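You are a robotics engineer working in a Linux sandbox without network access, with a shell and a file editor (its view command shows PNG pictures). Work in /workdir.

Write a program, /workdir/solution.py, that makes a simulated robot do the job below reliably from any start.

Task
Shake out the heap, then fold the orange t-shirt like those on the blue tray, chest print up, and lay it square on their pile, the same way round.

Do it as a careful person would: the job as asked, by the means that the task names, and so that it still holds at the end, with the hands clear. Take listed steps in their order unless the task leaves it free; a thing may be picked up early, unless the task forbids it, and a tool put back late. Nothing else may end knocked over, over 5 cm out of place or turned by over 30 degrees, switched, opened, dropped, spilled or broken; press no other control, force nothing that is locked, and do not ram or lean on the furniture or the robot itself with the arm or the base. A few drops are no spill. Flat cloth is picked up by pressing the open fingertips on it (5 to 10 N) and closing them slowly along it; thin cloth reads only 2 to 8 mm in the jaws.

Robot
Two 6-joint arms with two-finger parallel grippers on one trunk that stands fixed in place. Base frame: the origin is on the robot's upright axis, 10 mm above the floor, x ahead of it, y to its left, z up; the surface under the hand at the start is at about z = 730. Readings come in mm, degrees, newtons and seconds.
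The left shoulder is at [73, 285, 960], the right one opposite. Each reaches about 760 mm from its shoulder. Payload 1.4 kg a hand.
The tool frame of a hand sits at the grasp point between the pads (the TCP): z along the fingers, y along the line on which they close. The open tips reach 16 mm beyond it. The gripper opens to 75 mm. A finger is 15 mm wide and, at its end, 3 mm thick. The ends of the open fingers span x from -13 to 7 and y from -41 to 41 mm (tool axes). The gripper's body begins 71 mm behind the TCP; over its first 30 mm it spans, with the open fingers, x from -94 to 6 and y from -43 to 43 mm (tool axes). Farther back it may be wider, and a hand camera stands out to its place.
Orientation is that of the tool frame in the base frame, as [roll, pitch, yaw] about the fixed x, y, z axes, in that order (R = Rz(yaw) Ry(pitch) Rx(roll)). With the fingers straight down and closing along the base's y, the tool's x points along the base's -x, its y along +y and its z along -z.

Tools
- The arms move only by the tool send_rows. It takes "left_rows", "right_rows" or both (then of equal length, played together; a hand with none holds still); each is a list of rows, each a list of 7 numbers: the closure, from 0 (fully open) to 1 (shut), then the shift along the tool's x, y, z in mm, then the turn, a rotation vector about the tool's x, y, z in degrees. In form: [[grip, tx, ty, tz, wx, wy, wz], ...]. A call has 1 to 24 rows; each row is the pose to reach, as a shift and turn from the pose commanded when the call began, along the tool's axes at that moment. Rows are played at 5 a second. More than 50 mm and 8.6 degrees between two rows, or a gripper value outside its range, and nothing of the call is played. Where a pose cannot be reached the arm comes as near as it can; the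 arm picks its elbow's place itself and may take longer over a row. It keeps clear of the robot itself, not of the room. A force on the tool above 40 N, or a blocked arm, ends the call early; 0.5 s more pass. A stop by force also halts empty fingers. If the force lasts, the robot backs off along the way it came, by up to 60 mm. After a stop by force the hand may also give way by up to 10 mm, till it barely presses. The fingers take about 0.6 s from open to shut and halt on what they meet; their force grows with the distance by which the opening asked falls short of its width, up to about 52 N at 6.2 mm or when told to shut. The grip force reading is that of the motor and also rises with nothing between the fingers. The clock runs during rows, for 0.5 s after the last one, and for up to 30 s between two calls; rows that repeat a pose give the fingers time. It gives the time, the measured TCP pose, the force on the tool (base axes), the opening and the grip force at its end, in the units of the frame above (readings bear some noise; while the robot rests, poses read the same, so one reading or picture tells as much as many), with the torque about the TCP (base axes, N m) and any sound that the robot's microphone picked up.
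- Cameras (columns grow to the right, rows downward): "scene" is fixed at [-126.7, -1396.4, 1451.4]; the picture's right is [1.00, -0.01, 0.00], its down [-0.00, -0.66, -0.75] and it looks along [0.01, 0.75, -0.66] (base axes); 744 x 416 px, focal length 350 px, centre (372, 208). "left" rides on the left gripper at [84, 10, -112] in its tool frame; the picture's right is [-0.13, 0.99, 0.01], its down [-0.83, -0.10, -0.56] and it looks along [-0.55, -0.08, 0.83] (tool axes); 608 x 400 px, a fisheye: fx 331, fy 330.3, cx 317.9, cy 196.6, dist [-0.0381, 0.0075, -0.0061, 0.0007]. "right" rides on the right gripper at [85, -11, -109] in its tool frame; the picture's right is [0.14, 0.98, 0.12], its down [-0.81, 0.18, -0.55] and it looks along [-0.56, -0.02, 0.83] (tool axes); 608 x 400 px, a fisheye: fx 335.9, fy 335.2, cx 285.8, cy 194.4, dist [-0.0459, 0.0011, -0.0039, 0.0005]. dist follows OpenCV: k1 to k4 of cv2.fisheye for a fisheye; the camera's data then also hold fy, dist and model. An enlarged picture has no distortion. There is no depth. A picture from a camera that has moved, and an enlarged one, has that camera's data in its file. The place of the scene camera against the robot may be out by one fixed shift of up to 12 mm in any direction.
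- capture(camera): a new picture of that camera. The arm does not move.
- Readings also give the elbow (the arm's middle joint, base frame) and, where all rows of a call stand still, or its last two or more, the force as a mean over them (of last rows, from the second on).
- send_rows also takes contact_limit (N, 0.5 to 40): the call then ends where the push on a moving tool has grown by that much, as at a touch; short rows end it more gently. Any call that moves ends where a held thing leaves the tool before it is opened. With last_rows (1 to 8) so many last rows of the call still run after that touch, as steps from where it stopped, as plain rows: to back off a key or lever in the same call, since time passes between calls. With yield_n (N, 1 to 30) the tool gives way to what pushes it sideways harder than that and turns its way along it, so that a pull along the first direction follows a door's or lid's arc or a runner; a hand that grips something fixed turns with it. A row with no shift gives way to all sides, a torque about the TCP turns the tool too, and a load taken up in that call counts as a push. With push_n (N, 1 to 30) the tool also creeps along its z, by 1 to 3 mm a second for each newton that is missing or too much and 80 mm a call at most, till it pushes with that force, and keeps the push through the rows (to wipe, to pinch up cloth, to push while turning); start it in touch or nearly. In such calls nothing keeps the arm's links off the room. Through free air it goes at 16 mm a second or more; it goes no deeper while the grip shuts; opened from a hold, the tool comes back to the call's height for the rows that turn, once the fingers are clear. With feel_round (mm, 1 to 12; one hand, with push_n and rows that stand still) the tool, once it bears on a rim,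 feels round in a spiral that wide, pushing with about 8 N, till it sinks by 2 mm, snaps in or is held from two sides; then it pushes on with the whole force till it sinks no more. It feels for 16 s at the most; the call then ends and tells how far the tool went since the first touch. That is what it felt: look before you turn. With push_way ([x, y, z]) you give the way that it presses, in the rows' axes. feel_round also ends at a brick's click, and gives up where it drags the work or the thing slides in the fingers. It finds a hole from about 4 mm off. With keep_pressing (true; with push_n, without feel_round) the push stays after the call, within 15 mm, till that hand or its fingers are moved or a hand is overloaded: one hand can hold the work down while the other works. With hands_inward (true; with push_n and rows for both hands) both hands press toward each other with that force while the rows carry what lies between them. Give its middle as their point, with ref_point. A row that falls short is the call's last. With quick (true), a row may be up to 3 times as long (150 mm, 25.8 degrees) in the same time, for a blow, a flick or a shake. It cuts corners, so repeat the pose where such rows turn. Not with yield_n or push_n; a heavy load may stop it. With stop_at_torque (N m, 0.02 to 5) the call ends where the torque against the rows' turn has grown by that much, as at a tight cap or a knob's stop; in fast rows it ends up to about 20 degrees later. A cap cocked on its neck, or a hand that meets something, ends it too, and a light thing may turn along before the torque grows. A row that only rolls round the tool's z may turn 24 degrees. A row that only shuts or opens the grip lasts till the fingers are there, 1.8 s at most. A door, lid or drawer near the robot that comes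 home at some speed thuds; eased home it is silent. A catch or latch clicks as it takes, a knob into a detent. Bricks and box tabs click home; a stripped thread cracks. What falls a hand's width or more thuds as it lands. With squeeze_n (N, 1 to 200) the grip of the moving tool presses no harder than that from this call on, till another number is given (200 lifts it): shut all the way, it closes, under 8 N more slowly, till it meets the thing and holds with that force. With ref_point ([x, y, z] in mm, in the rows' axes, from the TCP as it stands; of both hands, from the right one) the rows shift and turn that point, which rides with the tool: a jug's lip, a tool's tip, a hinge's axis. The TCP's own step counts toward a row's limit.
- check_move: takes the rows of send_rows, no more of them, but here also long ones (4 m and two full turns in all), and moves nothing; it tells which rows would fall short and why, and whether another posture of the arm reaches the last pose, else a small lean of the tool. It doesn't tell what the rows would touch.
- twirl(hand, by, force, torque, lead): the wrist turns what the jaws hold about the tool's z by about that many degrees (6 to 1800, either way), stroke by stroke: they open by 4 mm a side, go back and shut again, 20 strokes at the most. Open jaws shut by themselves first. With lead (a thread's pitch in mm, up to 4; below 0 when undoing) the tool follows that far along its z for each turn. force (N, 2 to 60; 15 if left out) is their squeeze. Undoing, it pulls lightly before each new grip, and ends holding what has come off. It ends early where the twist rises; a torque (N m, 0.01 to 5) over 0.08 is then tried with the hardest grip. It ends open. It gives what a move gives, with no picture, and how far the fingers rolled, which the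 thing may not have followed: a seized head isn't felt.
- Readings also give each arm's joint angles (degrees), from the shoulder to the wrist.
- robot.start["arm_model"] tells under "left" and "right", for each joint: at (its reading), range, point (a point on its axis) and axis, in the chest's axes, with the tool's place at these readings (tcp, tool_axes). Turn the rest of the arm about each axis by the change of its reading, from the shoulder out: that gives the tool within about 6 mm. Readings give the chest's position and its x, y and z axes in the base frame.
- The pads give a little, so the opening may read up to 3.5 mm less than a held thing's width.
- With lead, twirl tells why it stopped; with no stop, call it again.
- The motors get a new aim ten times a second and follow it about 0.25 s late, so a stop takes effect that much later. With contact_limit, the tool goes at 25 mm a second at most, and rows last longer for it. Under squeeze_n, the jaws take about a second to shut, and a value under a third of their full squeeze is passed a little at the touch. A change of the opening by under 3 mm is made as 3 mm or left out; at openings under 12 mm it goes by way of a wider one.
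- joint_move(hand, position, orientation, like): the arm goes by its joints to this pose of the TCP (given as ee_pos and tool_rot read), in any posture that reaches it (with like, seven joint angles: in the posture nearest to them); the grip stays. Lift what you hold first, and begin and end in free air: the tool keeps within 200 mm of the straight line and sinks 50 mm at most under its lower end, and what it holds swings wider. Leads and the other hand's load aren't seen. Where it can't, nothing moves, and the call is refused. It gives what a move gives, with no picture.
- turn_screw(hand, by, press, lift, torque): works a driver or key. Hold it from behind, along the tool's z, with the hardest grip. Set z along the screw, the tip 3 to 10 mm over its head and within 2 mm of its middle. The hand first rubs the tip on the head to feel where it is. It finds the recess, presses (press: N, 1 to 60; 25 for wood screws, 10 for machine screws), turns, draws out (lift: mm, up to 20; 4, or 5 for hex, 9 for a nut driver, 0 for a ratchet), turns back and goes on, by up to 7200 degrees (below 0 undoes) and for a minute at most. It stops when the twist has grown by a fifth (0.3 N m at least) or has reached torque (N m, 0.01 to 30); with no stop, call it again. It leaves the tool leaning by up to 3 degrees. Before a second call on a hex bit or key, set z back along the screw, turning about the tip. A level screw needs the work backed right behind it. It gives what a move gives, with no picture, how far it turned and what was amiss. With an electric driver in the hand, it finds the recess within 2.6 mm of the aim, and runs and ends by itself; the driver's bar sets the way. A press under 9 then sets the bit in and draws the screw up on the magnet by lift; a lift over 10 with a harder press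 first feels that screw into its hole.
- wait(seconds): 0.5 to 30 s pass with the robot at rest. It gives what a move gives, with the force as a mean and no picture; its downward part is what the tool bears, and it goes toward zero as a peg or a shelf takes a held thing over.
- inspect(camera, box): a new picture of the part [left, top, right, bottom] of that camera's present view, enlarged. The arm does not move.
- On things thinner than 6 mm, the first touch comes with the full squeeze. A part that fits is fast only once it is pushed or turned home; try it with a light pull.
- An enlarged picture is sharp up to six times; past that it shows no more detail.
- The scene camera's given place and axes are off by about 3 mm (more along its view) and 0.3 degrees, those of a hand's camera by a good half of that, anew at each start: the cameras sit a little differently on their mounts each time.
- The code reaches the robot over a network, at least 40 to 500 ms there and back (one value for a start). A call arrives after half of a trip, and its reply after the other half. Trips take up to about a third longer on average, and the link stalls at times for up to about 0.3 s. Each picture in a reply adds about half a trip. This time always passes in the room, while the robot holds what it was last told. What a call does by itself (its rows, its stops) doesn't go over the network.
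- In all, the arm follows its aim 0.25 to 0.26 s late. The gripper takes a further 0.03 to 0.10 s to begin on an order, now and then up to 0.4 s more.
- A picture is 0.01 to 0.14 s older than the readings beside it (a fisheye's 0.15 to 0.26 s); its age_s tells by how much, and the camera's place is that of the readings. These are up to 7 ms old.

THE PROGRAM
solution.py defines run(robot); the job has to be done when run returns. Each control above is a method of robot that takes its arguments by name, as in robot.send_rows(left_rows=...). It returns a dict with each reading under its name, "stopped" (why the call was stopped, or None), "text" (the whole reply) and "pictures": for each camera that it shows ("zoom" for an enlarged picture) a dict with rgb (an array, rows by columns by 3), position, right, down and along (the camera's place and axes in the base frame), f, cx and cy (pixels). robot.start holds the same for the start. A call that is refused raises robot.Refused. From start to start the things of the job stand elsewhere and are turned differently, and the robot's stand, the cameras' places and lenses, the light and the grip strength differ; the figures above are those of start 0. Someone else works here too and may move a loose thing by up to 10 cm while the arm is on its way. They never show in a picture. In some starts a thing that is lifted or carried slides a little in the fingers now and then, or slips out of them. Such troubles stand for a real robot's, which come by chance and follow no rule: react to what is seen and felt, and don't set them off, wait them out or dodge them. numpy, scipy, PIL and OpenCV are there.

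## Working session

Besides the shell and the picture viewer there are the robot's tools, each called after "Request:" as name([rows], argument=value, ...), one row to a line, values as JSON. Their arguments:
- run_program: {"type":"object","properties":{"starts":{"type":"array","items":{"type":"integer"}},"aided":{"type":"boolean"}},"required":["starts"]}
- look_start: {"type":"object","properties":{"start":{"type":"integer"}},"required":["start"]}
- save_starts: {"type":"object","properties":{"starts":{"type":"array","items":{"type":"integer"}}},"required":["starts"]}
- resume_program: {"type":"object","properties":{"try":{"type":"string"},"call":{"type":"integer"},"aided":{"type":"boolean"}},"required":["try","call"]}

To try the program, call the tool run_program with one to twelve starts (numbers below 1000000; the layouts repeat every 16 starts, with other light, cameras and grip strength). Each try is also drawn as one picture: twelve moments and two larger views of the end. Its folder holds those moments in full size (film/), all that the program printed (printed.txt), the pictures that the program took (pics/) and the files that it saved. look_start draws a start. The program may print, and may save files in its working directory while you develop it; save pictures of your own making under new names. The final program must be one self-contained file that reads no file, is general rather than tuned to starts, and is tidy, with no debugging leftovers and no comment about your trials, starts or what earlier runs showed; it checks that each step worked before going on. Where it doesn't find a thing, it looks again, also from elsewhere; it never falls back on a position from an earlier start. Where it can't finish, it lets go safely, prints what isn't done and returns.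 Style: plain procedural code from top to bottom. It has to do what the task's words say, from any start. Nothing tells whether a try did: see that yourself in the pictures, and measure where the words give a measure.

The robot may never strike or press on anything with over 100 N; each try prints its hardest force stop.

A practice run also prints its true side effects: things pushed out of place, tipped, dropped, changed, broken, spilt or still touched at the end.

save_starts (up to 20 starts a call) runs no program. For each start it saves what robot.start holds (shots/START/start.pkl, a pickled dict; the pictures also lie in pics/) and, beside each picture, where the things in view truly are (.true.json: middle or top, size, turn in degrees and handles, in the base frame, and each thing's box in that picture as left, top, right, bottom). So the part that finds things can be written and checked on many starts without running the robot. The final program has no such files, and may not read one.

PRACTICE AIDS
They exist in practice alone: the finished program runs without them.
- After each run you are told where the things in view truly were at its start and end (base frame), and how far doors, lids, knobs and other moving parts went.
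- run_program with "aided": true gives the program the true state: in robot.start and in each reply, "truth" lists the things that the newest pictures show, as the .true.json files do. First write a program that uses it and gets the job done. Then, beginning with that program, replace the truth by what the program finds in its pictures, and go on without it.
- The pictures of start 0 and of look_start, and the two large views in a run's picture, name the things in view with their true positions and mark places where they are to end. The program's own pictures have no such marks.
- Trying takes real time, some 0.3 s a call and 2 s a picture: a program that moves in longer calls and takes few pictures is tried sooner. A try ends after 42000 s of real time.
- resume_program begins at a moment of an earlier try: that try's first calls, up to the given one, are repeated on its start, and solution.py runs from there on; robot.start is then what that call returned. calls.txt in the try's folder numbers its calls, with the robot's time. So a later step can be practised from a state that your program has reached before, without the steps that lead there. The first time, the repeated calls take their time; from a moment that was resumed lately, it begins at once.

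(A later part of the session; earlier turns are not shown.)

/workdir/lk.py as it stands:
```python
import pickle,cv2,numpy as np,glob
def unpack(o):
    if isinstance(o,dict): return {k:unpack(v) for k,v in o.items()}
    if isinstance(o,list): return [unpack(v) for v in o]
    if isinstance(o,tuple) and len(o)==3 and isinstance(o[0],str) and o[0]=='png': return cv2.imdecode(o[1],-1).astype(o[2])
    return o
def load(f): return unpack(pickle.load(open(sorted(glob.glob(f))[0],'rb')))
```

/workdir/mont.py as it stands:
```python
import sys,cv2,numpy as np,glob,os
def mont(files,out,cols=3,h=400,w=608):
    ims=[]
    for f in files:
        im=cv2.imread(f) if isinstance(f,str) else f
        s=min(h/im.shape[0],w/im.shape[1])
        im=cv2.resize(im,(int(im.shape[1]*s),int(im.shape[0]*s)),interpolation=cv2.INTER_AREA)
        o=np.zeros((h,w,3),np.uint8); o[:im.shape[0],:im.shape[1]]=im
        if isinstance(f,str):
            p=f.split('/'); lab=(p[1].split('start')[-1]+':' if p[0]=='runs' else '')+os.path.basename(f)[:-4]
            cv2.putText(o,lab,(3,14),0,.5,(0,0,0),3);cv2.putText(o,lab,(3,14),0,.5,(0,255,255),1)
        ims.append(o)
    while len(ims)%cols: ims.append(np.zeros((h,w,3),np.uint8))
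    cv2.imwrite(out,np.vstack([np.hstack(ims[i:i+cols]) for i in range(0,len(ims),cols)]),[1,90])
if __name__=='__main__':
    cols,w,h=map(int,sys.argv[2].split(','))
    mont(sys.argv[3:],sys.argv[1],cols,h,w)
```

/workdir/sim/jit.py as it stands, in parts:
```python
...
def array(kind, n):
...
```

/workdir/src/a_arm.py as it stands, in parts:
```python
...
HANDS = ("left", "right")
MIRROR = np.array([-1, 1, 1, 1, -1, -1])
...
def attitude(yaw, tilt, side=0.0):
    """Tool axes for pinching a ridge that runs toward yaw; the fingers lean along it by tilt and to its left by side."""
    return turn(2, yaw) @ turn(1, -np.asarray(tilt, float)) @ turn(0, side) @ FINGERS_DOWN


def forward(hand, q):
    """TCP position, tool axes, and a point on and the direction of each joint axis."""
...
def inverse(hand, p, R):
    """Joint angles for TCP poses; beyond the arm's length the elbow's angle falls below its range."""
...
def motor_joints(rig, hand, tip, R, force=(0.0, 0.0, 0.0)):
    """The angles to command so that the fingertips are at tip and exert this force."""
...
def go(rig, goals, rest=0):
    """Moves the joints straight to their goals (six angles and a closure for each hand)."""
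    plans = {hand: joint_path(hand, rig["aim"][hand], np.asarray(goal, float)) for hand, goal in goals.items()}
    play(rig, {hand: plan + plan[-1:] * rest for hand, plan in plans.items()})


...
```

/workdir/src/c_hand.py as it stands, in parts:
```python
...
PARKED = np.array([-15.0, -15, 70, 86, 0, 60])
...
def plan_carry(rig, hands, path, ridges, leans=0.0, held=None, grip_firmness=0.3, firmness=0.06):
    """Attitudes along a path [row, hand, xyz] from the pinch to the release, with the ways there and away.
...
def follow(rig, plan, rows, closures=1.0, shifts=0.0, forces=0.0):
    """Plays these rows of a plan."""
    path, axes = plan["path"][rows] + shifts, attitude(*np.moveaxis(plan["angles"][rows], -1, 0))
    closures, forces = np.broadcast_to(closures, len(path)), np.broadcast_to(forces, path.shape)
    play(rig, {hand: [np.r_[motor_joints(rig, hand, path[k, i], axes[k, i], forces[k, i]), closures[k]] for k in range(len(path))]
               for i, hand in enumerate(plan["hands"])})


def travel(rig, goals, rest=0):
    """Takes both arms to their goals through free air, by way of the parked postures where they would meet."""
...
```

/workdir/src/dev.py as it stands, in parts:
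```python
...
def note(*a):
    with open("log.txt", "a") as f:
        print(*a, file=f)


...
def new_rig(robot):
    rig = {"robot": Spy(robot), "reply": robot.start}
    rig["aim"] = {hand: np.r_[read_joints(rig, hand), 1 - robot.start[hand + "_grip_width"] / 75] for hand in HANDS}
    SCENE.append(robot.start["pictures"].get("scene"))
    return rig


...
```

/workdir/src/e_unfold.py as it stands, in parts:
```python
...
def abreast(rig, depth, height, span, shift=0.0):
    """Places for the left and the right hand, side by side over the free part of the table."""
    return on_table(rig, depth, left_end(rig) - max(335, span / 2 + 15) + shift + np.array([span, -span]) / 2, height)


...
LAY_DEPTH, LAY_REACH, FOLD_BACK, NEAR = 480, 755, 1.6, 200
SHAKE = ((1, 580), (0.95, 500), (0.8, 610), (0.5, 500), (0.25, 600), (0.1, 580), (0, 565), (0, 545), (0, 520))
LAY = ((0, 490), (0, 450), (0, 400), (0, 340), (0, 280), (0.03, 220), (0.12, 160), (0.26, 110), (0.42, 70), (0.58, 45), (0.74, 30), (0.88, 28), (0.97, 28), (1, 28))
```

```bash
cd /workdir && export OMP_NUM_THREADS=1 && for n in 0 1 4 9; do echo == $n; sed -n '/^TRAY/,$p' runs/008_start$n/log.txt | grep -v "r: \[" | cut -c1-160; done; cat > sn.py <<'E'
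"""sn.py run cols w h n:k[:i] ..."""
import sys
from lk import *
from mont import mont
ims=[]
for a in sys.argv[5:]:
    n,k,*i=a.split(':');s=load(f'runs/{sys.argv[1]}_start{n}/k{int(k):02d}_*.pkl')
    for j,p in enumerate(s.get('pics') or [s['side']]):
        if p is not None and (not i or str(j) in i[0]):
            im=p['rgb'][...,::-1].copy();cv2.putText(im,f'{n}:{k}',(3,22),0,.8,(0,255,255),2);ims.append(im)
mont(ims,'v/m.jpg',int(sys.argv[2]),int(sys.argv[4]),int(sys.argv[3]))
E
ls runs/008_start[0149]/k*snap_down* | tr '\n' ' '; python3 sn.py 008 6 300 210 0:3 0:6 1:11 1:14 3:6 3:7 3:13 3:14 9:6 9:12 6:4 1:7
```

```text
== 0
TRAY [570.4 259.3  -5.5] [498.6 217.9 -21.6] [495.4 421.3] -5.456879867336417
PLAN job 15 4 8.0 0 [570.4 259.3 734.8] [-5.5  8.4  0. ] [498.6 217.9 734.8] [-21.5   4.2   0.6]
[199.8 +2.7 w59/4131] send_rows n9 Q  l: [572.6 261.5 756.6] F[-1.9 -0.4  2.8] g2.6/52.5
[201.6 +1.8 w42/4173] send_rows n6   l: [529.4 233.8 754.9] F[ 8.7  1.8 -2.5] g3.3/51.8
SNAP 15 down [ 529.1  230.   739.3  319.9 -320.3 1195.8]
[204.1 +2.5 w34/4215] send_rows n7 Q  l: [499.  221.8 917.3] F[ 6.2 -1.1  1.7] g22.2/0.0
LOOK 16
TRAY [477.9 402.6] -13.027181473403822
PLAN job 15 4 9.0 14 [498.6 217.9 734.8] [-21.5   2.9   0. ] [570.4 259.3 734.8] [-5.5  8.7  0.2]
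[218.4 +2.6 w41/4489] send_rows n9 Q  l: [498.7 221.8 747.1] F[ 1.4 -0.5  1.3] g0.0/40.1
[220.5 +2.1 w49/4538] send_rows n6   l: [557.6 251.5 752.1] F[-4.8 -2.2  2.2] g0.0/39.8
SNAP 17 down [ 556.2  247.1  736.6  320.7 -324.3 1189.7]
[223.1 +2.6 w49/4597] send_rows n7 Q  l: [524.2 266.9 859.4] F[ 6.8 -0.5 -0.9] g21.8/0.1
LOOK 18
TRAY [493.5 424.2] -7.383264090490077
== 1
TRAY [608.1 206.8  14.2] [538.3 160.1  -2.7] [511.8 342.6] 14.197975235496259
PLAN job 15 9 10.0 14 [608.1 206.8 737.7] [14.2 14.7 -0. ] [538.3 160.1 737.7] [-2.6  6.7 -1.4]
[268.6 +2.4 w11/3956] send_rows n9 Q  l: [617.3 231.5 778.1] F[ 3.1 -0.1  5.3] g0.0/53.4
[270.4 +1.8 w11/3967] send_rows n6   l: [562.6 190.9 775.7] F[5.3 0.4 3. ] g0.0/52.7
SNAP 18 down [ 560.3  191.   753.7  322.7 -336.  1176. ]
[272.7 +2.3 w14/3984] send_rows n7 Q  l: [532.7 183.  934.4] F[-2.6  0.  -2.5] g22.1/0.0
LOOK 19
TRAY [561.8 315.5] -75.57325748946454
PLAN job 15 6 9.0 0 [538.3 160.1 737.7] [-2.6  4.3 -0. ] [608.1 206.8 737.7] [14.2 11.8 -7.9]
[285.1 +2.4 w12/4021] send_rows n9 Q  l: [545.9 184.2 767.7] F[ 4.3 -0.8  2.7] g0.0/40.6
[286.9 +1.8 w11/4032] send_rows n6   l: [599.3 219.6 762.2] F[-6.5 -1.5  7.2] g0.0/40.6
SNAP 20 down [ 596.2  217.   742.1  322.3 -336.4 1176. ]
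[289.2 +2.3 w14/4049] send_rows n7 Q  l: [542.5 237.6 873.4] F[-7.   0.2 -0.8] g22.1/0.1
LOOK 21
TRAY [513.1 342.6] 14.309105314270179
== 4
TRAY [608.9 204.8   7.6] [548.4 166.7  -6.7] [518.9 349.7] 7.5977230542831
PLAN job 14 10 9.0 0 [608.9 204.8 735.3] [ 7.6 16.  -0. ] [548.4 166.7 735.3] [-6.6  8.9 -1.1]
[224.2 +2.4 w16/3185] send_rows n9 Q  l: [615.4 202.3 765.3] F[-3.2 -0.2  4.8] g2.5/54.7
[225.8 +1.6 w16/3201] send_rows n5   l: [581.6 180.1 764.1] F[7.4 2.3 2.3] g2.8/55.2
SNAP 17 down [ 581.6  180.2  743.2  322.2 -322.  1185.6]
[228.3 +2.5 w13/3218] send_rows n7 Q  l: [539.3 171.7 922.1] F[-4.2  1.1 -2. ] g21.7/0.1
LOOK 18
TRAY [505.2 338.2] 2.8874612332483176
PLAN job 14 6 9.0 0 [548.4 166.7 735.3] [-6.6  6.1 -0. ] [608.9 204.8 735.3] [ 7.6 14.1 -6. ]
[241.2 +2.4 w13/3253] send_rows n9 Q  l: [550.6 167.3 753.9] F[-3.2  0.4  1.1] g0.0/42.2
[242.9 +1.7 w11/3264] send_rows n5   l: [598.  181.4 759.8] F[-8.3 -2.9  1.9] g0.0/42.0
SNAP 19 down [ 595.6  180.2  740.2  321.  -323.9 1184.2]
[245.4 +2.5 w15/3282] send_rows n7 Q  l: [518.3 216.4 865.8] F[ 6.1 -2.1  0.1] g22.0/0.0
LOOK 20
TRAY [488.2 365.5] 1.8063929419075937
== 9
TRAY [612.7 236.   -0.6] [523.8 185.6 -20.7] [524.5 393.3] -0.6350281053525691
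PLAN job 16 10 8.0 4 [612.7 236.  737.1] [-0.7 16.4 -0. ] [523.8 185.6 737.1] [-20.6   6.5   0.5]
[273.9 +2.6 w12/3999] send_rows n9 Q  l: [612.  238.1 760.7] F[-4.8 -0.2  3.1] g2.5/55.9
[276.3 +2.4 w24/4024] send_rows n7   l: [553.7 199.8 761.6] F[5.3 2.5 2. ] g2.9/55.9
SNAP 14 down [ 556.3  196.3  743.2  321.6 -321.5 1191. ]
[279.7 +3.4 w15/4047] send_rows n7 Q  l: [519.7 193.3 919.8] F[-6.3  1.1 -1.9] g22.0/0.0
LOOK 15
TRAY [496.6 369.9] -10.798828959843073
PLAN job 16 7 9.0 15 [523.8 185.6 737.1] [-20.6   4.4  -0. ] [612.7 236.  737.1] [-0.7 16.4 -2.4]
[298.9 +2.6 w7/4076] send_rows n9 Q  l: [524.3 187.1 753.1] F[-1.7  0.5  0.6] g0.0/43.1
[301.2 +2.3 w13/4090] send_rows n7   l: [597.6 223.6 754.1] F[-11.4  -1.8   1.7] g0.0/43.1
SNAP 16 down [ 598.   219.1  735.6  324.1 -326.1 1191.3]
[304.5 +3.3 w11/4104] send_rows n7 Q  l: [524.6 245.8 866.9] F[-2.6  0.  -0.7] g22.0/0.1
LOOK 17
TRAY [516.6 394.2] -3.91990912525399
runs/008_start0/k04_snap_down.pkl runs/008_start0/k07_snap_down.pkl runs/008_start0/k15_snap_down.pkl runs/008_start0/k17_snap_down.pkl runs/008_start1/k04_snap_down.pkl runs/008_start1/k08_snap_down.pkl runs/008_start1/k12_snap_down.pkl runs/008_start1/k18_snap_down.pkl runs/008_start1/k20_snap_down.pkl runs/008_start4/k05_snap_down.pkl runs/008_start4/k09_snap_down.pkl runs/008_start4/k12_snap_down.pkl runs/008_start4/k14_snap_down.pkl runs/008_start4/k17_snap_down.pkl runs/008_start4/k19_snap_down.pkl runs/008_start9/k04_snap_down.pkl runs/008_start9/k10_snap_down.pkl runs/008_start9/k14_snap_down.pkl runs/008_start9/k16_snap_down.pkl 
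```

View /workdir/v/m.jpg

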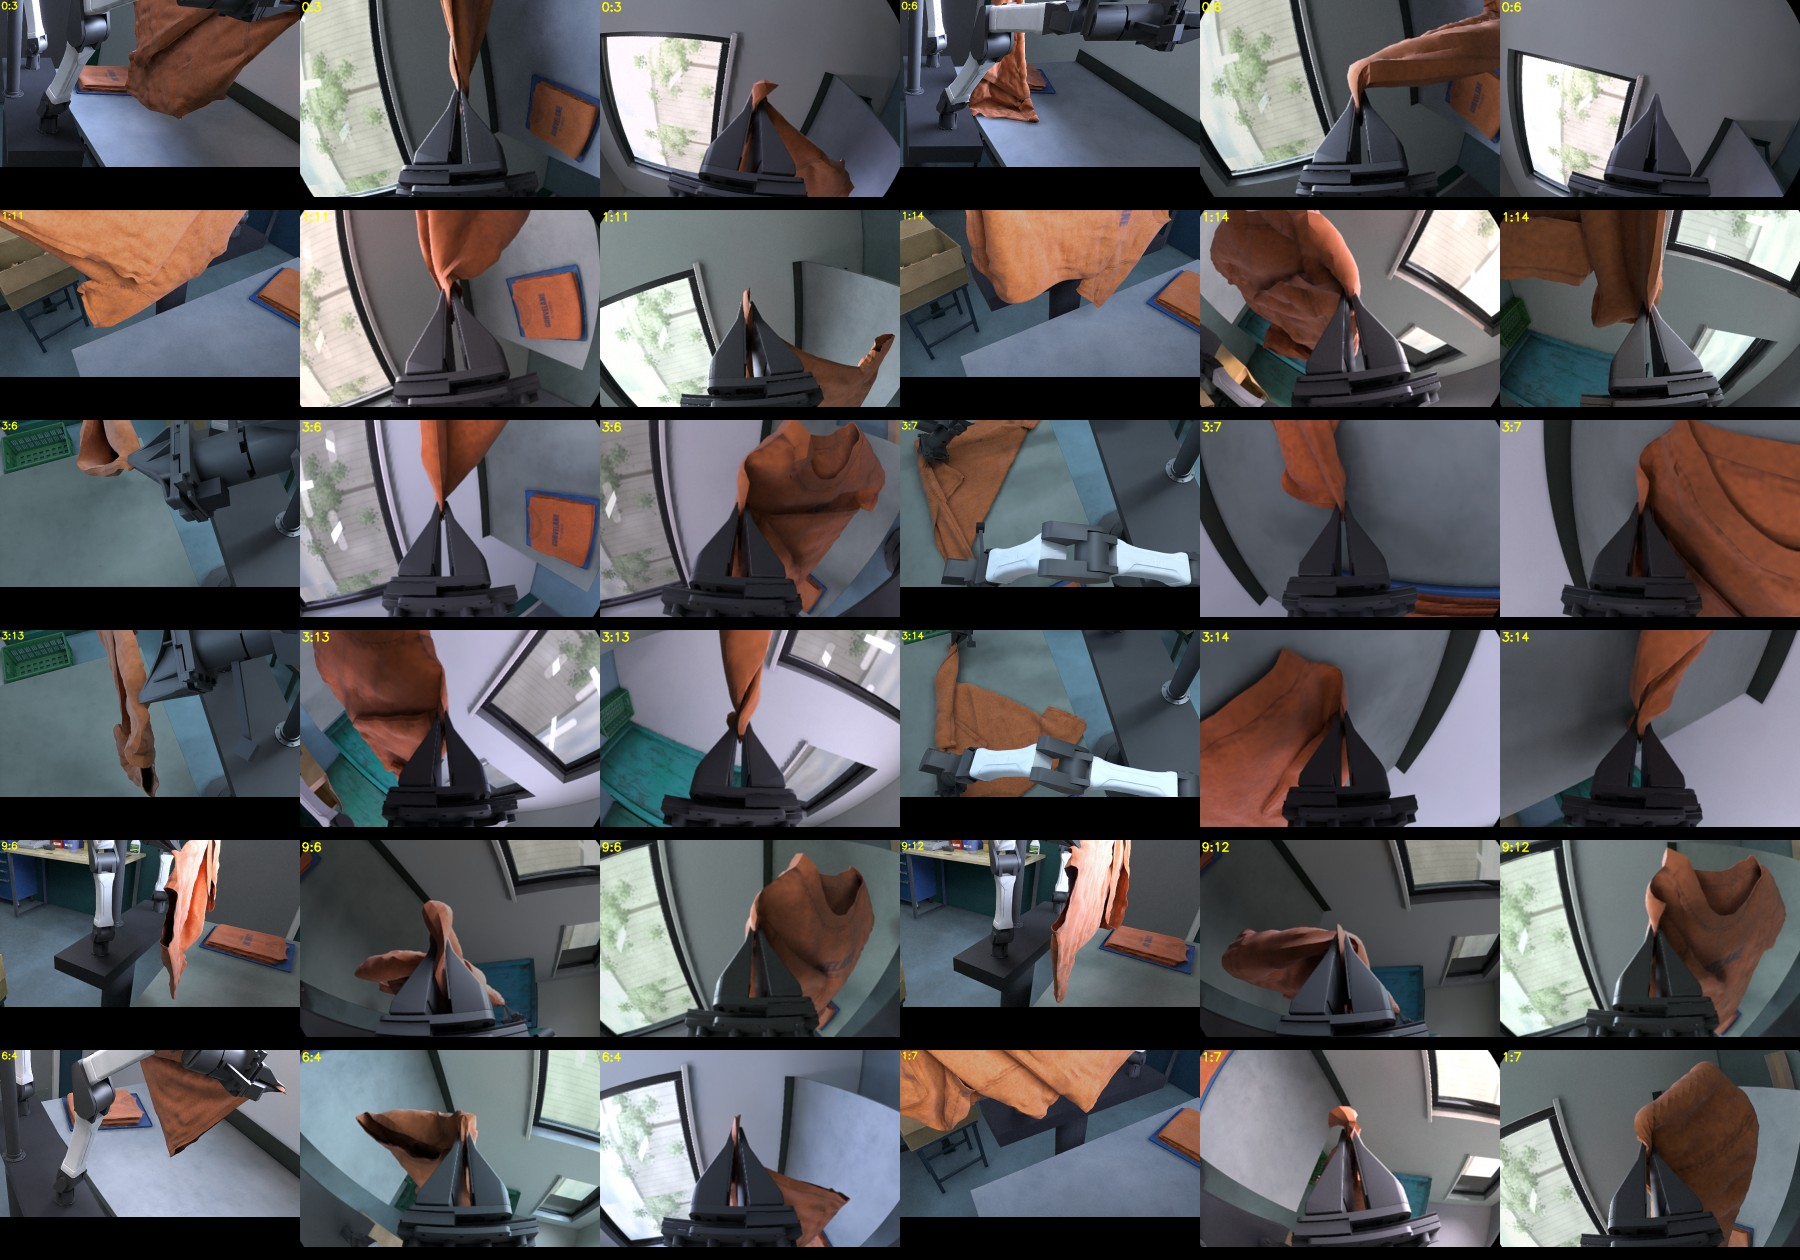

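```bash
cd /workdir && python3 mont.py v/m.jpg 4,460,258 $(for n in 1 2 4 5 6 7 8 9 10 11 12 13; do ls shots/$n/pics/*scene.png; done); grep -v "^ " runs/007_start4/log.txt | cut -c1-200 | head -20; cat src/e4.py
```

```text
[2.0 +2.0 w2/2] send_rows n7 Q  l: [ 312.6  331.5 1202.2] F[ 1.5 -0.3  2.7] g0.0/40.3 r: [399.5 -56.8 952.6] F[2.6 1.6 0.9] g56.1/0.1
dict_keys(['stopped', 'text', 'right hand would fall short', 'truth', 'pictures'])
-180 760 0 0 right hand would fall short: row 22, 23, 24 (row 22: the arm would meet the robot's body; short by 8.0 mm and 0.0 degrees; no clear posture reaches the last pose from here)
-180 760 0 20 right hand would fall short: row 10, 11, 12, 13, 14, 15, 16, 17, 18, 19, 20, 21, 22, 23, 24 (row 10: the arm would meet the robot's body; short by 13.0 mm and 0.0 degrees; no clear postu
-180 760 0 40 right hand would fall short: row 8, 9, 10, 11, 12, 13, 14, 15, 16, 17, 18, 19, 20, 21, 22, 23, 24 (row 8: the arm would meet the robot's body; short by 10.0 mm and 0.0 degrees; no clear 
-180 760 0 -20 right hand would fall short: row 24 (row 24: the arm would meet the robot's body; short by 9.0 mm and 0.0 degrees; no clear posture reaches the last pose from here; it does with the too
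-180 760 60 0 right hand would fall short: row 18, 19, 20, 21, 22, 23, 24 (row 18: the arm would meet the robot's body; short by 3.0 mm and 0.0 degrees; no clear posture reaches the last pose from her
-180 760 90 0 right hand would fall short: row 18, 19, 20, 21, 22, 23, 24 (row 18: the arm would meet the robot's body; short by 7.0 mm and 0.0 degrees; no clear posture reaches the last pose from her
-180 760 -60 20 right hand would fall short: row 15, 16, 17, 18, 19, 20, 21, 22, 23, 24 (row 15: the arm would meet the robot's body; short by 10.0 mm and 0.0 degrees; no clear posture reaches the las
-180 760 120 0 right hand would fall short: row 14, 15, 16, 17, 18, 19, 20, 21, 22, 23, 24 (row 14: the arm would meet the robot's body; short by 6.0 mm and 0.0 degrees; no clear posture reaches the l
-180 830 0 0 right hand would fall short: row 23, 24 (row 23: the arm would meet the robot's body; short by 11.0 mm and 0.0 degrees; no clear posture reaches the last pose from here)
-180 830 0 20 right hand would fall short: row 22, 23, 24 (row 22: the arm would meet the robot's body; short by 12.0 mm and 0.0 degrees; no clear posture reaches the last pose from here)
-180 830 0 40 right hand would fall short: row 8, 9, 10, 11, 12, 13, 14, 15, 16, 17, 18, 19, 20, 21, 22, 23, 24 (row 8: the arm would meet the robot's body; short by 12.0 mm and 0.0 degrees; no clear 
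-180 830 0 -20 right hand would fall short: row 22, 23, 24 (row 22: the arm would meet the robot's body; short by 7.0 mm and 0.0 degrees; no clear posture reaches the last pose from here)
-180 830 60 0 right hand would fall short: row 19, 20, 21, 22, 23, 24 (row 19: the arm would meet the robot's body; short by 4.0 mm and 0.0 degrees; no clear posture reaches the last pose from here)
-180 830 90 0 right hand would fall short: row 19, 20, 21, 22, 23, 24 (row 19: the arm would meet the robot's body; short by 6.0 mm and 0.0 degrees; no clear posture reaches the last pose from here)
-180 830 -60 20 right hand would fall short: row 19, 20, 21, 22, 23, 24 (row 19: the arm would meet the robot's body; short by 10.0 mm and 0.0 degrees; no clear posture reaches the last pose from here
-180 830 120 0 right hand would fall short: row 18, 19, 20, 21, 22, 23, 24 (row 18: the arm would meet the robot's body; short by 13.0 mm and 0.0 degrees; no clear posture reaches the last pose from h
-180 900 0 0 every row is in reach
-180 900 0 20 every row is in reach


def run(robot):
    rig = new_rig(robot)
    rig["errors"] = {h: np.zeros(24) for h in HANDS}
    rig["table_z"] = 735
    go(rig, {"left": np.r_[PARKED * MIRROR, 1], "right": np.r_[inverse("right", np.array([400, -60, 950.]), attitude(0, 0)), 0.25]})
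    p0, R0 = forward("right", rig["aim"]["right"])[:2]
    first = True
    for y, z in ((-180, 760), (-180, 830), (-180, 900), (-540, 790), (20, 790)):
        for yaw, tilt in ((0, 0), (0, 20), (0, 40), (0, -20), (60, 0), (90, 0), (-60, 20), (120, 0)):
            R = attitude(yaw, tilt)
            xs = np.linspace(380, 150, 24)
            if (np.abs(inverse("right", np.array([300, y, z * 1.]), R)[5]) > 115):
                continue
            rows = [[0.25, *((np.array([x, y, z]) - p0) @ R0), *Rotation.from_matrix(R0.T @ R).as_rotvec(degrees=True)] for x in xs]
            r = robot.check_move(right_rows=np.array(rows).tolist())
            if first:
                note(r.keys())
            note(y, z, yaw, tilt, r["text"][:1500 if first else 260].replace("\n", " | "))
            first = False
    for x in (300, 280, 260):
        R = attitude(0, 15)
        go(rig, {"right": np.r_[inverse("right", np.array([x, -20, 960.]), R), 0.25]})
        try:
            play(rig, {"right": [np.r_[inverse("right", np.array([x, -20, z * 1.]), R), 0.25] for z in (900, 840, 800, 770, 770, 770, 770)]})
        except Trouble as t:
            note(t)
        note(rig["reply"]["text"], rig["reply"].keys())
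        rig["aim"]["right"][:6] = read_joints(rig, "right")
```

View /workdir/v/m.jpg

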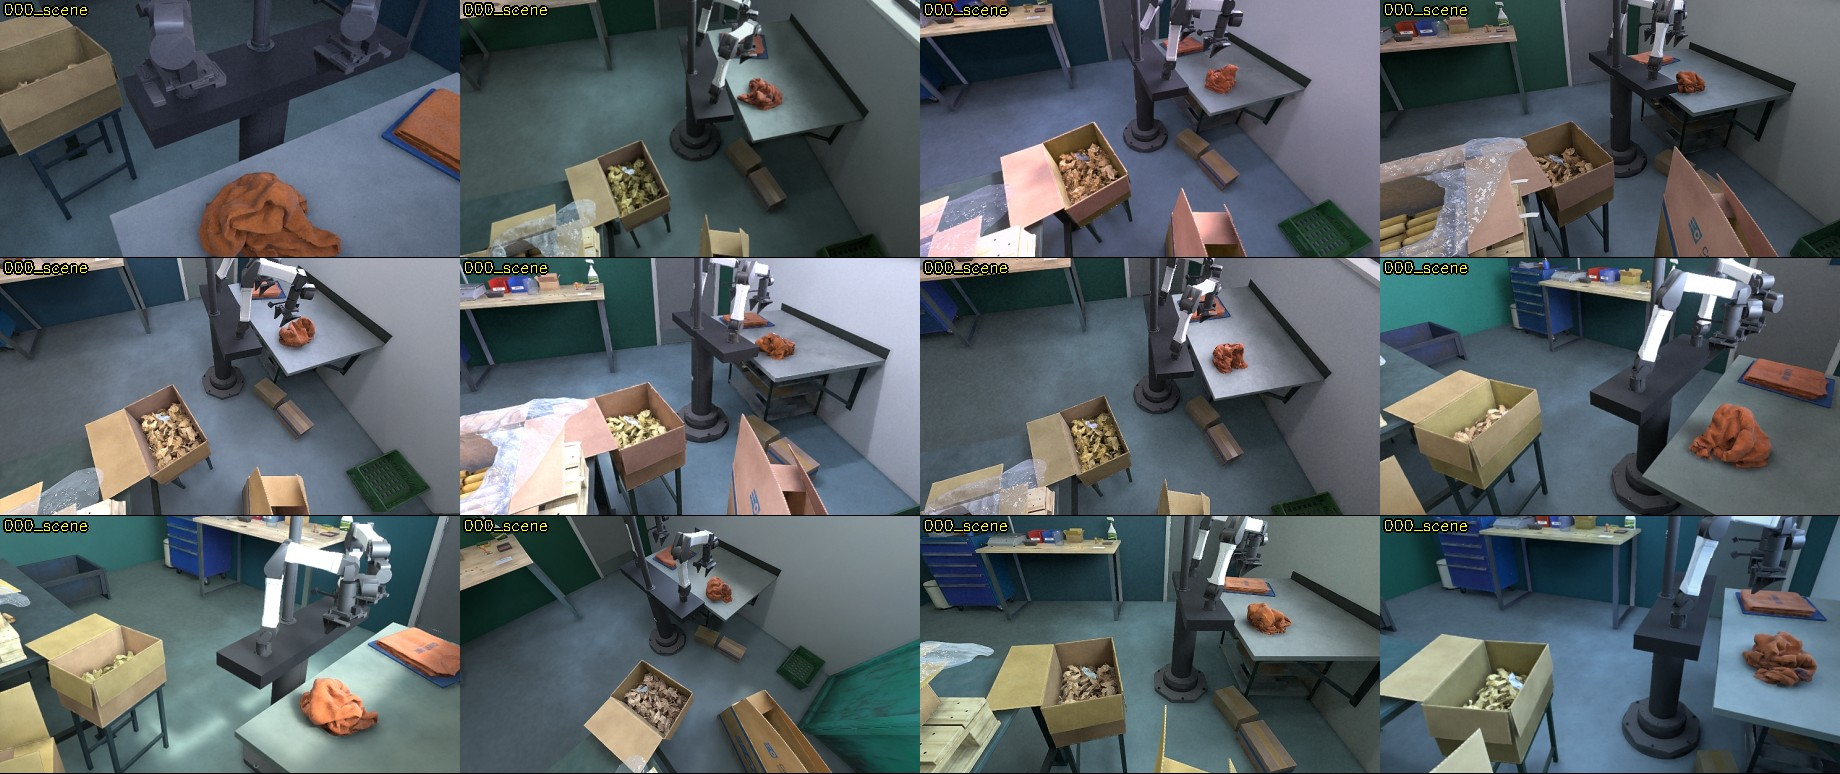

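```bash
cd /workdir && export OMP_NUM_THREADS=1 && mkdir -p old/v2 && cp src/*.py old/v2/ && cat > src/e4.py <<'E'


def run(robot):
    rig = new_rig(robot)
    rig["errors"] = {h: np.zeros(24) for h in HANDS}
    rig["table_z"] = 735
    for hand, cases in (("left", [(y, z, yaw, 0, side) for yaw, side in ((-95, 70), (-95, 55), (85, -65)) for y in (-20, 30, 80, 130) for z in (1200, 1330)]),
                        ("right", [(y, z, yaw, 0, side) for yaw, side in ((-95, 70), (85, -65)) for y in (-430, -560) for z in (1200, 1330)])):
        go(rig, {"left": np.r_[PARKED * MIRROR, 1], "right": np.r_[PARKED, 1]})
        for y, z, *a in cases:
            R = attitude(*a)
            try:
                go(rig, {hand: np.r_[inverse(hand, np.array([360, y, z * 1.]), R), 1]})
            except Trouble as t:
                note("GO", rig["reply"]["text"][-400:])
            p0, R0 = forward(hand, rig["aim"][hand])[:2]
            xs = np.linspace(334, 150, 24)
            r = robot.check_move(**{hand + "_rows": [[1, *((np.array([x, y, z]) - p0) @ R0), 0, 0, 0] for x in xs]})
            t = r["text"][:330].replace("\n", " | ")
            k = int(t.split("(row ")[1].split(":")[0]) - 1 if "(row " in t else 23
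            q = inverse(hand, np.array([xs[k], y, z]), R)
            note("CHECK", hand, y, z, a, xs[k], q, forward(hand, q)[2][2:5].ravel(), t[t.find("("):][:70])
E
./build.sh src/a_arm.py src/b_see.py src/c_hand.py src/d_find.py src/e_unfold.py src/f_fold.py src/dev.py src/e4.py
```

```text
(no output)
```

Request:
run_program(starts=[4], aided=true)

```text
start 4: the program ran to its end; ended at 55 s after 66 calls; force stops 0; side effects: none; picture: runs/009_start4/film.png
truly, at the start (base frame, mm): orange t-shirt middle [501.0, -322.0, 776.0], its own corners (two of the hem, then the upper outer ends) [[457.0, -378.0, 735.0], [474.0, -330.0, 735.0], [590.0, -371.0, 740.0], [442.0, -411.0, 735.0]], the middle of its top edge [418.0, -236.0, 737.0], 13% lying open
truly, at the end (base frame, mm): orange t-shirt middle [501.0, -322.0, 776.0], its own corners (two of the hem, then the upper outer ends) [[457.0, -378.0, 735.0], [474.0, -330.0, 735.0], [590.0, -371.0, 740.0], [442.0, -411.0, 735.0]], the middle of its top edge [418.0, -236.0, 737.0], 13% lying open
```

```bash
cd /workdir && grep -E "CHECK|GO" runs/009_start4/log.txt | cut -c7-230
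```

```text
left -20 1200 [-95, 0, 70] 214.0 [-90.9  21.4  52.9  94.5  69.6  11.9] [  58.2  183.5 1205.7   54.8  -36.2 1329.5   54.6  -50.5 1256.8] (row 16: joint 4 at its end (1 is at the shoulder); short by 10.0 mm a
left -20 1330 [-95, 0, 70] 334.0 [-71.9  31.7 -30.8 132.   59.8  51.3] [ 109.3  149.2 1184.7   91.8  202.7 1430.5  108.7  151.1 1380.1] (row 1: joint 4 at its end (1 is at the shoulder); short by 92.0 mm an
left 30 1200 [-95, 0, 70] 214.0 [-91.    8.5  69.8  91.   69.6  11.4] [  58.9  240.9 1221.1   54.8   13.3 1329.6   54.6   -0.5 1256.8] (row 16: joint 4 at its end (1 is at the shoulder); short by 5.0 mm an
left 30 1330 [-95, 0, 70] 334.0 [-69.1  27.3  -3.8 106.3  57.7  54.8] [ 110.2  168.2 1194.6  125.5  128.2 1443.2  145.8   75.  1395.7] (row 1: joint 4 at its end (1 is at the shoulder); short by 43.0 mm an
left 80 1200 [-95, 0, 70] 214.0 [-91.2  -2.5  81.4  90.9  69.7  10.9] [  59.8  291.4 1223.8   54.8   62.6 1329.8   54.6   49.5 1256.8] (row 16: joint 4 at its end (1 is at the shoulder); short by 5.0 mm an
left 80 1330 [-95, 0, 70] 294.0 [-73.4  17.4  22.2  95.1  60.9  49.1] [  88.2  205.2 1211.9  119.5  100.  1439.   134.6   49.5 1386.8] (row 6: joint 4 at its end (1 is at the shoulder); short by 7.0 mm and
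left 130 1200 [-95, 0, 70] 214.0 [-91.6 -12.5  89.9  93.3  69.7  10. ] [  61.   337.3 1217.7   54.9  111.5 1330.    54.6   99.5 1256.8] (row 16: joint 4 at its end (1 is at the shoulder); short by 8.0 mm an
left 130 1330 [-95, 0, 70] 270.0 [-75.8   2.3  41.6  94.1  62.6  45.4] [  67.5  270.4 1223.8   98.4  147.6 1441.9  110.6   99.5 1386.8] (row 9: joint 4 at its end (1 is at the shoulder); short by 10.0 mm an
left -20 1200 [-95, 0, 55] 294.0 [-75.   28.4  33.1  92.5  50.3  32.4] [  97.7  159.4 1192.2  146.1  -20.8 1361.9  154.5  -52.3 1295.3] (row 6: joint 4 at its end (1 is at the shoulder); short by 9.0 mm and
ot: [145.5, 18.2, 99.5]
left -20 1330 [-95, 0, 55] 334.0 [-69.1  31.  -86.5 203.5  47.5  40.2] [ 115.7  154.2 1186.2   31.6  374.4 1275.7   45.6  337.8 1212.8] (row 1: joint 4 at its end (1 is at the shoulder); short by 107.0 mm a
left 30 1200 [-95, 0, 55] 254.0 [-79.8  12.2  56.   91.2  52.2  25.4] [  73.5  225.2 1218.   109.9   23.3 1364.7  114.5   -2.3 1295.3] (row 11: joint 4 at its end (1 is at the shoulder); short by 7.0 mm an
_rot: [145.5, 18.2, 99.5]
left 30 1330 [-95, 0, 55] 334.0 [-66.   27.  -60.9 179.2  45.8  44. ] [ 116.9  172.1 1195.1   41.2  342.3 1365.1   58.3  303.8 1304.2] (row 1: joint 4 at its end (1 is at the shoulder); short by 84.0 mm an
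left 80 1200 [-95, 0, 55] 238.0 [-81.3   0.6  69.   91.7  52.7  23. ] [  63.4  277.5 1224.    94.9   71.2 1365.5   98.5   47.7 1295.3] (row 13: joint 4 at its end (1 is at the shoulder); short by 8.0 mm an
l_rot: [145.5, 18.2, 99.5]
left 80 1330 [-95, 0, 55] 334.0 [-61.9  22.8 -38.3 157.5  43.4  48.6] [ 117.6  192.  1203.3   59.6  300.7 1423.4   81.1  260.5 1365. ] (row 1: joint 4 at its end (1 is at the shoulder); short by 71.0 mm an
left 130 1200 [-95, 0, 55] 238.0 [-79.2 -10.4  79.1  90.   52.   26.2] [  54.9  327.  1219.7   93.5  124.1 1364.4   98.5   97.7 1295.3] (row 13: joint 4 at its end (1 is at the shoulder); short by 8.0 mm an
ot: [145.5, 18.2, 99.5]
left 130 1330 [-95, 0, 55] 334.0 [-56.4  18.4 -18.8 138.7  39.8  54.3] [ 117.3  213.8 1210.4   83.1  265.3 1455.   110.4  224.2 1399.6] (row 1: joint 4 at its end (1 is at the shoulder); short by 52.0 mm an
left -20 1200 [85, 0, -65] 334.0 [ -64.1   -3.4   84.7   50.9   51.  -125.2] [  61.9  296.2 1223.5  163.8   86.6 1320.   187.8   37.3 1270.2] (row 1: joint 6 at its end (1 is at the shoulder); short by 19.0 mm an
rot: [145.5, 18.2, 99.5]
left -20 1330 [85, 0, -65] 334.0 [ -64.1   23.9   -6.1  114.4   51.  -125.2] [ 115.6  185.8 1201.3  123.4  169.7 1452.9  147.4  120.3 1403.1] (row 1: joint 4, 6 at its end (1 is at the shoulder); short by 34.0 mm
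left 30 1200 [85, 0, -65] 334.0 [ -59.   -13.5   94.    47.9   47.2 -120.2] [  38.6  335.6 1216.7  157.9  137.  1316.3  187.8   87.3 1270.2] (row 1: joint 6 at its end (1 is at the shoulder); short by 11.0 mm an
left 30 1330 [85, 0, -65] 334.0 [ -59.    15.8   20.9   91.7   47.2 -120.2] [ 107.3  221.3 1214.   157.9  137.  1446.3  187.8   87.3 1400.2] (row 1: joint 4, 6 at its end (1 is at the shoulder); short by 10.0 mm
left 80 1200 [85, 0, -65] 302.0 [ -59.5  -25.1  101.1   52.8   47.6 -120.7] [  13.3  379.3 1199.1  126.5  187.  1316.6  155.8  137.3 1270.2] (row 5: joint 6 at its end (1 is at the shoulder); short by 9.0 mm and
left 80 1330 [85, 0, -65] 310.0 [ -57.5   -1.4   43.8   85.    45.9 -118.8] [  67.2  288.8 1223.9  132.2  186.9 1445.3  163.8  137.3 1400.2] (row 4: joint 6 at its end (1 is at the shoulder); short by 5.0 mm and
left 130 1200 [85, 0, -65] 278.0 [ -57.5  -35.7  105.5   57.7   46.  -118.9] [ -12.1  413.2 1174.3  100.2  236.9 1315.3  131.8  187.3 1270.2] (row 8: joint 6 at its end (1 is at the shoulder); short by 4.0 mm and
left 130 1330 [85, 0, -65] 278.0 [ -57.5  -12.    51.6   87.9   46.  -118.9] [  41.3  329.4 1218.2  100.2  236.9 1445.3  131.8  187.3 1400.2] (row 8: joint 4, 6 at its end (1 is at the shoulder); short by 4.0 mm 
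right -430 1200 [-95, 0, 70] 222.0 [-89.1 -22.1  96.6  89.8  69.2  16.8] [  58.7 -220.5 1204.5   62.2 -440.3 1328.1   62.6 -460.5 1256.8] (row 15: joint 4 at its end (1 is at the shoulder); short by 3.0 mm an
right -430 1330 [-95, 0, 70] 262.0 [-75.2  -6.5  50.1  93.4  62.1  46.5] [  57.4 -290.3 1222.3   89.6 -411.7 1441.   102.6 -460.5 1386.8] (row 10: joint 4 at its end (1 is at the shoulder); short by 8.0 mm an
right -560 1200 [-95, 0, 70] 214.0 [-91.1   6.2  72.4  90.7  69.6  11.3] [  59.1 -348.6 1222.4   54.8 -576.8 1329.7   54.6 -590.5 1256.8] (row 16: joint 4 at its end (1 is at the shoulder); short by 5.0 mm an
right -560 1330 [-95, 0, 70] 334.0 [-68.5  26.4   1.3 101.5  57.2  55.6] [ 110.4 -427.7 1196.5  132.6 -484.  1441.4  153.6 -537.4 1394.5] (row 1: joint 4 at its end (1 is at the shoulder); short by 30.0 mm an
right -430 1200 [85, 0, -65] 246.0 [ -61.3  -43.8  106.    67.8   48.9 -122.4] [ -18.  -157.4 1150.7   72.6 -323.  1317.9   99.8 -372.7 1270.2] (row 12: joint 6 at its end (1 is at the shoulder); short by 8.0 mm an
right -430 1330 [85, 0, -65] 254.0 [ -56.7  -18.7   53.9   91.7   45.3 -118.1] [  24.6 -246.1 1210.1   75.3 -323.3 1444.8  107.8 -372.7 1400.2] (row 11: joint 4 at its end (1 is at the shoulder); short by 7.0 mm an
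right -560 1200 [85, 0, -65] 334.0 [ -57.8  -15.4   95.6   47.5   46.2 -119.1] [  33.3 -257.6 1214.5  156.5 -453.1 1315.5  187.8 -502.7 1270.2] (row 1: joint 6 at its end (1 is at the shoulder); short by 6.0 mm and
right -560 1330 [85, 0, -65] 326.0 [ -59.4   10.4   29.3   89.1   47.5 -120.6] [  94.4 -358.2 1219.7  150.4 -453.  1446.6  179.8 -502.7 1400.2] (row 2: joint 6 at its end (1 is at the shoulder); short by 10.0 mm an
```

```bash
cd /workdir && export OMP_NUM_THREADS=1 && cat > src/e4.py <<'E'


def run(robot):
    import sys
    sys.path.insert(0, "/workdir")
    import lk
    rig = new_rig(robot)
    for n, span, raised, shift, held in ((9, 472, [45., 0], 25, [-108.5, -14.8, 72.9, 79., -2.9, -60.3]), (9, 513, [45., 0], 25, [-107.3, -11.6, 72.6, 78., -2.8, -60.4]), (1, 523, [0, 45.], -25, [-102.6, 22.3, 68.1, -99.7, 7.9, 76.8])):
        rig.update({k: v for k, v in lk.load(f"/workdir/runs/008_start{n}/k00_rig.pkl").items() if k not in ("aim", "reply")})
        raised = np.array(raised)
        near = NEAR - abreast(rig, 0, 0, span)[:, 0].min()
        way = [(near + share * (90 - near), height) for share, height in SHAKE] + [(near + share * (480 - near), height) for share, height in LAY]
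        plan = plan_carry(rig, HANDS, np.array([abreast(rig, x, height + raised, span, shift) for x, height in way]), rig["table_yaw"] + 90, held=np.reshape(held, (2, 3)))
        Q = np.array([[motor_joints(rig, h, plan["path"][k, i], attitude(*plan["angles"][k, i])) for i, h in enumerate(HANDS)] for k in range(4, 18)])
        try:
            travel(rig, {h: np.r_[Q[0, i], 1] for i, h in enumerate(HANDS)})
            follow(rig, plan, slice(4, 18))
        except Trouble:
            pass
        note("CHECK", [l for l in rig["reply"]["text"].splitlines() if "reach" in l or "short" in l], [k for k in rig["reply"] if not k.startswith(("left_", "right_"))], rig["reply"]["left_joint angles"], rig["reply"]["right_joint angles"])
        for q in Q[2:9]:
            note("CHECK", q.ravel().round(), forward("left", q[0])[2][2:5].ravel().round())
E
./build.sh src/a_arm.py src/b_see.py src/c_hand.py src/d_find.py src/e_unfold.py src/f_fold.py src/dev.py src/e4.py
```

```text
(no output)
```

Request:
run_program(starts=[9], aided=true)

```text
start 9: the program ran to its end; ended at 17 s after 6 calls; force stops 0; side effects: none; picture: runs/010_start9/film.png
truly, at the start (base frame, mm): orange t-shirt middle [453.0, -256.0, 781.0], its own corners (two of the hem, then the upper outer ends) [[406.0, -385.0, 736.0], [435.0, -336.0, 736.0], [514.0, -352.0, 736.0], [457.0, -337.0, 757.0]], the middle of its top edge [470.0, -202.0, 767.0], 14% lying open; folded orange t-shirt middle [522.0, 402.0, 767.0]; folded orange t-shirt middle [517.0, 396.0, 748.0]; shirt tray middle [522.0, 398.0, 740.0], turned -90.0 degrees
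truly, at the end (base frame, mm): orange t-shirt middle [453.0, -256.0, 781.0], its own corners (two of the hem, then the upper outer ends) [[406.0, -385.0, 736.0], [435.0, -336.0, 736.0], [514.0, -352.0, 736.0], [457.0, -337.0, 757.0]], the middle of its top edge [470.0, -202.0, 767.0], 14% lying open
```

```bash
cd /workdir && grep -E "CHECK|send_rows" runs/010_start9/log.txt | cut -c1-560
```

```text
[3.5 +3.5 w3/3] send_rows n13 Q  l: [ 321.1   61.5 1366.8] F[ 0.6 -1.9  3.5] g0.0/41.4 r: [ 345.6 -409.3 1324.1] F[0.5 0.7 1.2] g0.0/41.7
[6.2 +2.7 w2/5] send_rows n18 Q  l: [ 231.8   59.2 1360.3] F[ 1.5  1.9 -2.1] g0.0/41.7 r: [ 240.7 -413.1 1343.5] F[ 0.5  1.3 -4.7] g0.0/41.9
CHECK ["left hand out of reach, approached as far as the arm can: row 9 (row 9: the arm would meet the robot's body; short by 30.0 mm and 2.0 degrees)"] ['stopped', 'text', 'clock', 'left hand out of reach, approached as far as the arm can', "left joints allow a turn about the tool's z of", "right joints allow a turn about the tool's z of", 'chest position', 'chest axes', 'truth', 'pictures'] [89.3, -2.9, 0.0, 54.9, 64.2, 158.2, -63.5] [-28.7, -29.0, 0.0, 63.6, 78.2, 79.9, -107.1]
CHECK [ -75.    7.   35.   66.   57.   80.  -18.  -15.   51.   78.    5. -102.] [  74.  250. 1222.  105.  133. 1443.  124.   65. 1420.]
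CHECK [ -84.  -14.   86.   44.   65.   67.  -24.  -43.  100.   58.    9. -105.] [  56.  345. 1216.   76.  131. 1348.   83.   65. 1316.]
CHECK [ -92.    5.   36.   76.   71.   61.  -29.  -29.   63.   79.   10. -107.] [  58.  256. 1223.   53.  140. 1447.   50.   75. 1413.]
CHECK [ -97.    2.   43.   78.   73.   51.  -29.  -34.   70.   78.    7. -108.] [  56.  270. 1224.   40.  142. 1440.   32.   80. 1399.]
CHECK [-100.   -1.   48.   78.   72.   42.  -28.  -38.   74.   78.    4. -108.] [  57.  285. 1224.   33.  150. 1435.   22.   90. 1393.]
CHECK [ -99.   -4.   52.   78.   67.   35.  -25.  -39.   79.   78.    1. -107.] [  59.  296. 1223.   37.  156. 1432.   28.   97. 1388.]
CHECK [ -97.   -6.   56.   79.   61.   29.  -24.  -41.   84.   78.   -1. -107.] [  61.  307. 1223.   42.  158. 1425.   35.  101. 1379.]
[7.7 +1.5 w1/6] send_rows n2 Q  l: [ 317.6   78.6 1367.6] F[-0.7 -0.7  1.8] g0.0/41.4 r: [ 347.7 -433.9 1324.2] F[ 0.3 -1.   3.4] g0.0/41.1
[10.5 +2.8 w2/8] send_rows n18 Q  l: [ 231.5   74.7 1356.6] F[ 0.8  0.4 -0.7] g0.0/42.1 r: [ 240.2 -436.  1345.2] F[-1.4 -1.6  3. ] g0.0/42.1
CHECK ["left hand out of reach, approached as far as the arm can: row 9 (row 9: the arm would meet the robot's body; short by 34.0 mm and 3.0 degrees)"] ['stopped', 'text', 'clock', 'left hand out of reach, approached as far as the arm can', "left joints allow a turn about the tool's z of", "right joints allow a turn about the tool's z of", 'chest position', 'chest axes', 'truth', 'pictures'] [89.0, -7.2, 0.0, 58.7, 62.3, 156.9, -56.5] [-38.4, -26.3, 0.0, 61.6, 78.6, 74.1, -109.3]
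CHECK [ -73.    3.   38.   66.   56.   75.  -24.  -13.   50.   78.    9. -103.] [  70.  267. 1224.  104.  154. 1447.  124.   87. 1425.]
CHECK [ -83.  -19.   88.   44.   63.   61.  -31.  -41.   99.   57.   13. -106.] [  53.  364. 1210.   76.  156. 1352.   84.   89. 1322.]
CHECK [ -92.    1.   39.   75.   69.   53.  -35.  -26.   61.   79.   13. -108.] [  59.  277. 1224.   55.  168. 1451.   53.  101. 1421.]
CHECK [ -97.   -3.   45.   77.   70.   41.  -36.  -32.   69.   78.   10. -108.] [  59.  293. 1224.   44.  175. 1446.   36.  111. 1410.]
CHECK [ -99.   -6.   46.   79.   66.   29.  -35.  -35.   73.   78.    6. -108.] [  61.  305. 1223.   43.  193. 1448.   33.  129. 1411.]
CHECK [ -95.   -8.   48.   79.   56.   21.  -32.  -36.   77.   78.    2. -108.] [  62.  318. 1221.   52.  207. 1447.   47.  143. 1411.]
CHECK [ -89.  -11.   52.   80.   45.   17.  -30.  -38.   82.   78.    0. -108.] [  60.  330. 1219.   61.  213. 1442.   62.  150. 1404.]
[14.4 +3.9 w3/11] send_rows n14 Q  l: [ 317.1   15.6 1331. ] F[-1.1 -0.7 -1. ] g0.0/41.8 r: [ 318.2 -500.7 1369.5] F[-0.4  1.7 -4. ] g0.0/41.6
[17.1 +2.7 w2/14] send_rows n18 Q  l: [ 218.1   21.7 1329.8] F[ 1.6  0.6 -2.9] g0.0/41.3 r: [ 215.7 -496.7 1390.3] F[-0.5 -0.9  3.3] g0.0/41.2
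CHECK ["left hand out of reach, approached as far as the arm can: row 9 (row 9: the arm would meet the robot's body; short by 21.0 mm and 1.0 degrees)"] ['stopped', 'text', 'clock', 'left hand out of reach, approached as far as the arm can', "left joints allow a turn about the tool's z of", "right joints allow a turn about the tool's z of", 'chest position', 'chest axes', 'truth', 'pictures'] [89.8, -0.4, 0.0, 52.5, 65.7, 148.8, -41.3] [-92.7, -2.1, 0.0, 36.2, 77.3, 22.8, 43.2]
CHECK [-75.   9.  36.  64.  49.  52. -73.   1.  38.  64.  55.  61.] [  75.  243. 1221.  108.  119. 1439.  126.   51. 1415.]
CHECK [-84. -13.  87.  41.  55.  45. -83. -23.  89.  43.  62.  50.] [  56.  338. 1217.   79.  120. 1342.   86.   53. 1311.]
CHECK [-92.   6.  37.  75.  59.  40. -93.  -2.  38.  76.  68.  43.] [  59.  253. 1223.   55.  129. 1442.   53.   63. 1408.]
CHECK [-96.   3.  44.  77.  60.  34. -99.  -7.  45.  78.  68.  32.] [  57.  266. 1224.   43.  130. 1435.   36.   68. 1394.]
CHECK [ -98.    1.   48.   78.   59.   29. -101.  -10.   48.   79.   63.   22.] [  57.  277. 1224.   36.  133. 1430.   28.   74. 1386.]
CHECK [-97.  -1.  52.  78.  55.  27. -95. -13.  50.  79.  52.  17.] [  58.  285. 1224.   40.  132. 1424.   34.   75. 1377.]
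CHECK [-95.  -2.  57.  78.  50.  25. -88. -15.  54.  80.  41.  15.] [  59.  291. 1224.   45.  126. 1414.   41.   72. 1365.]
```

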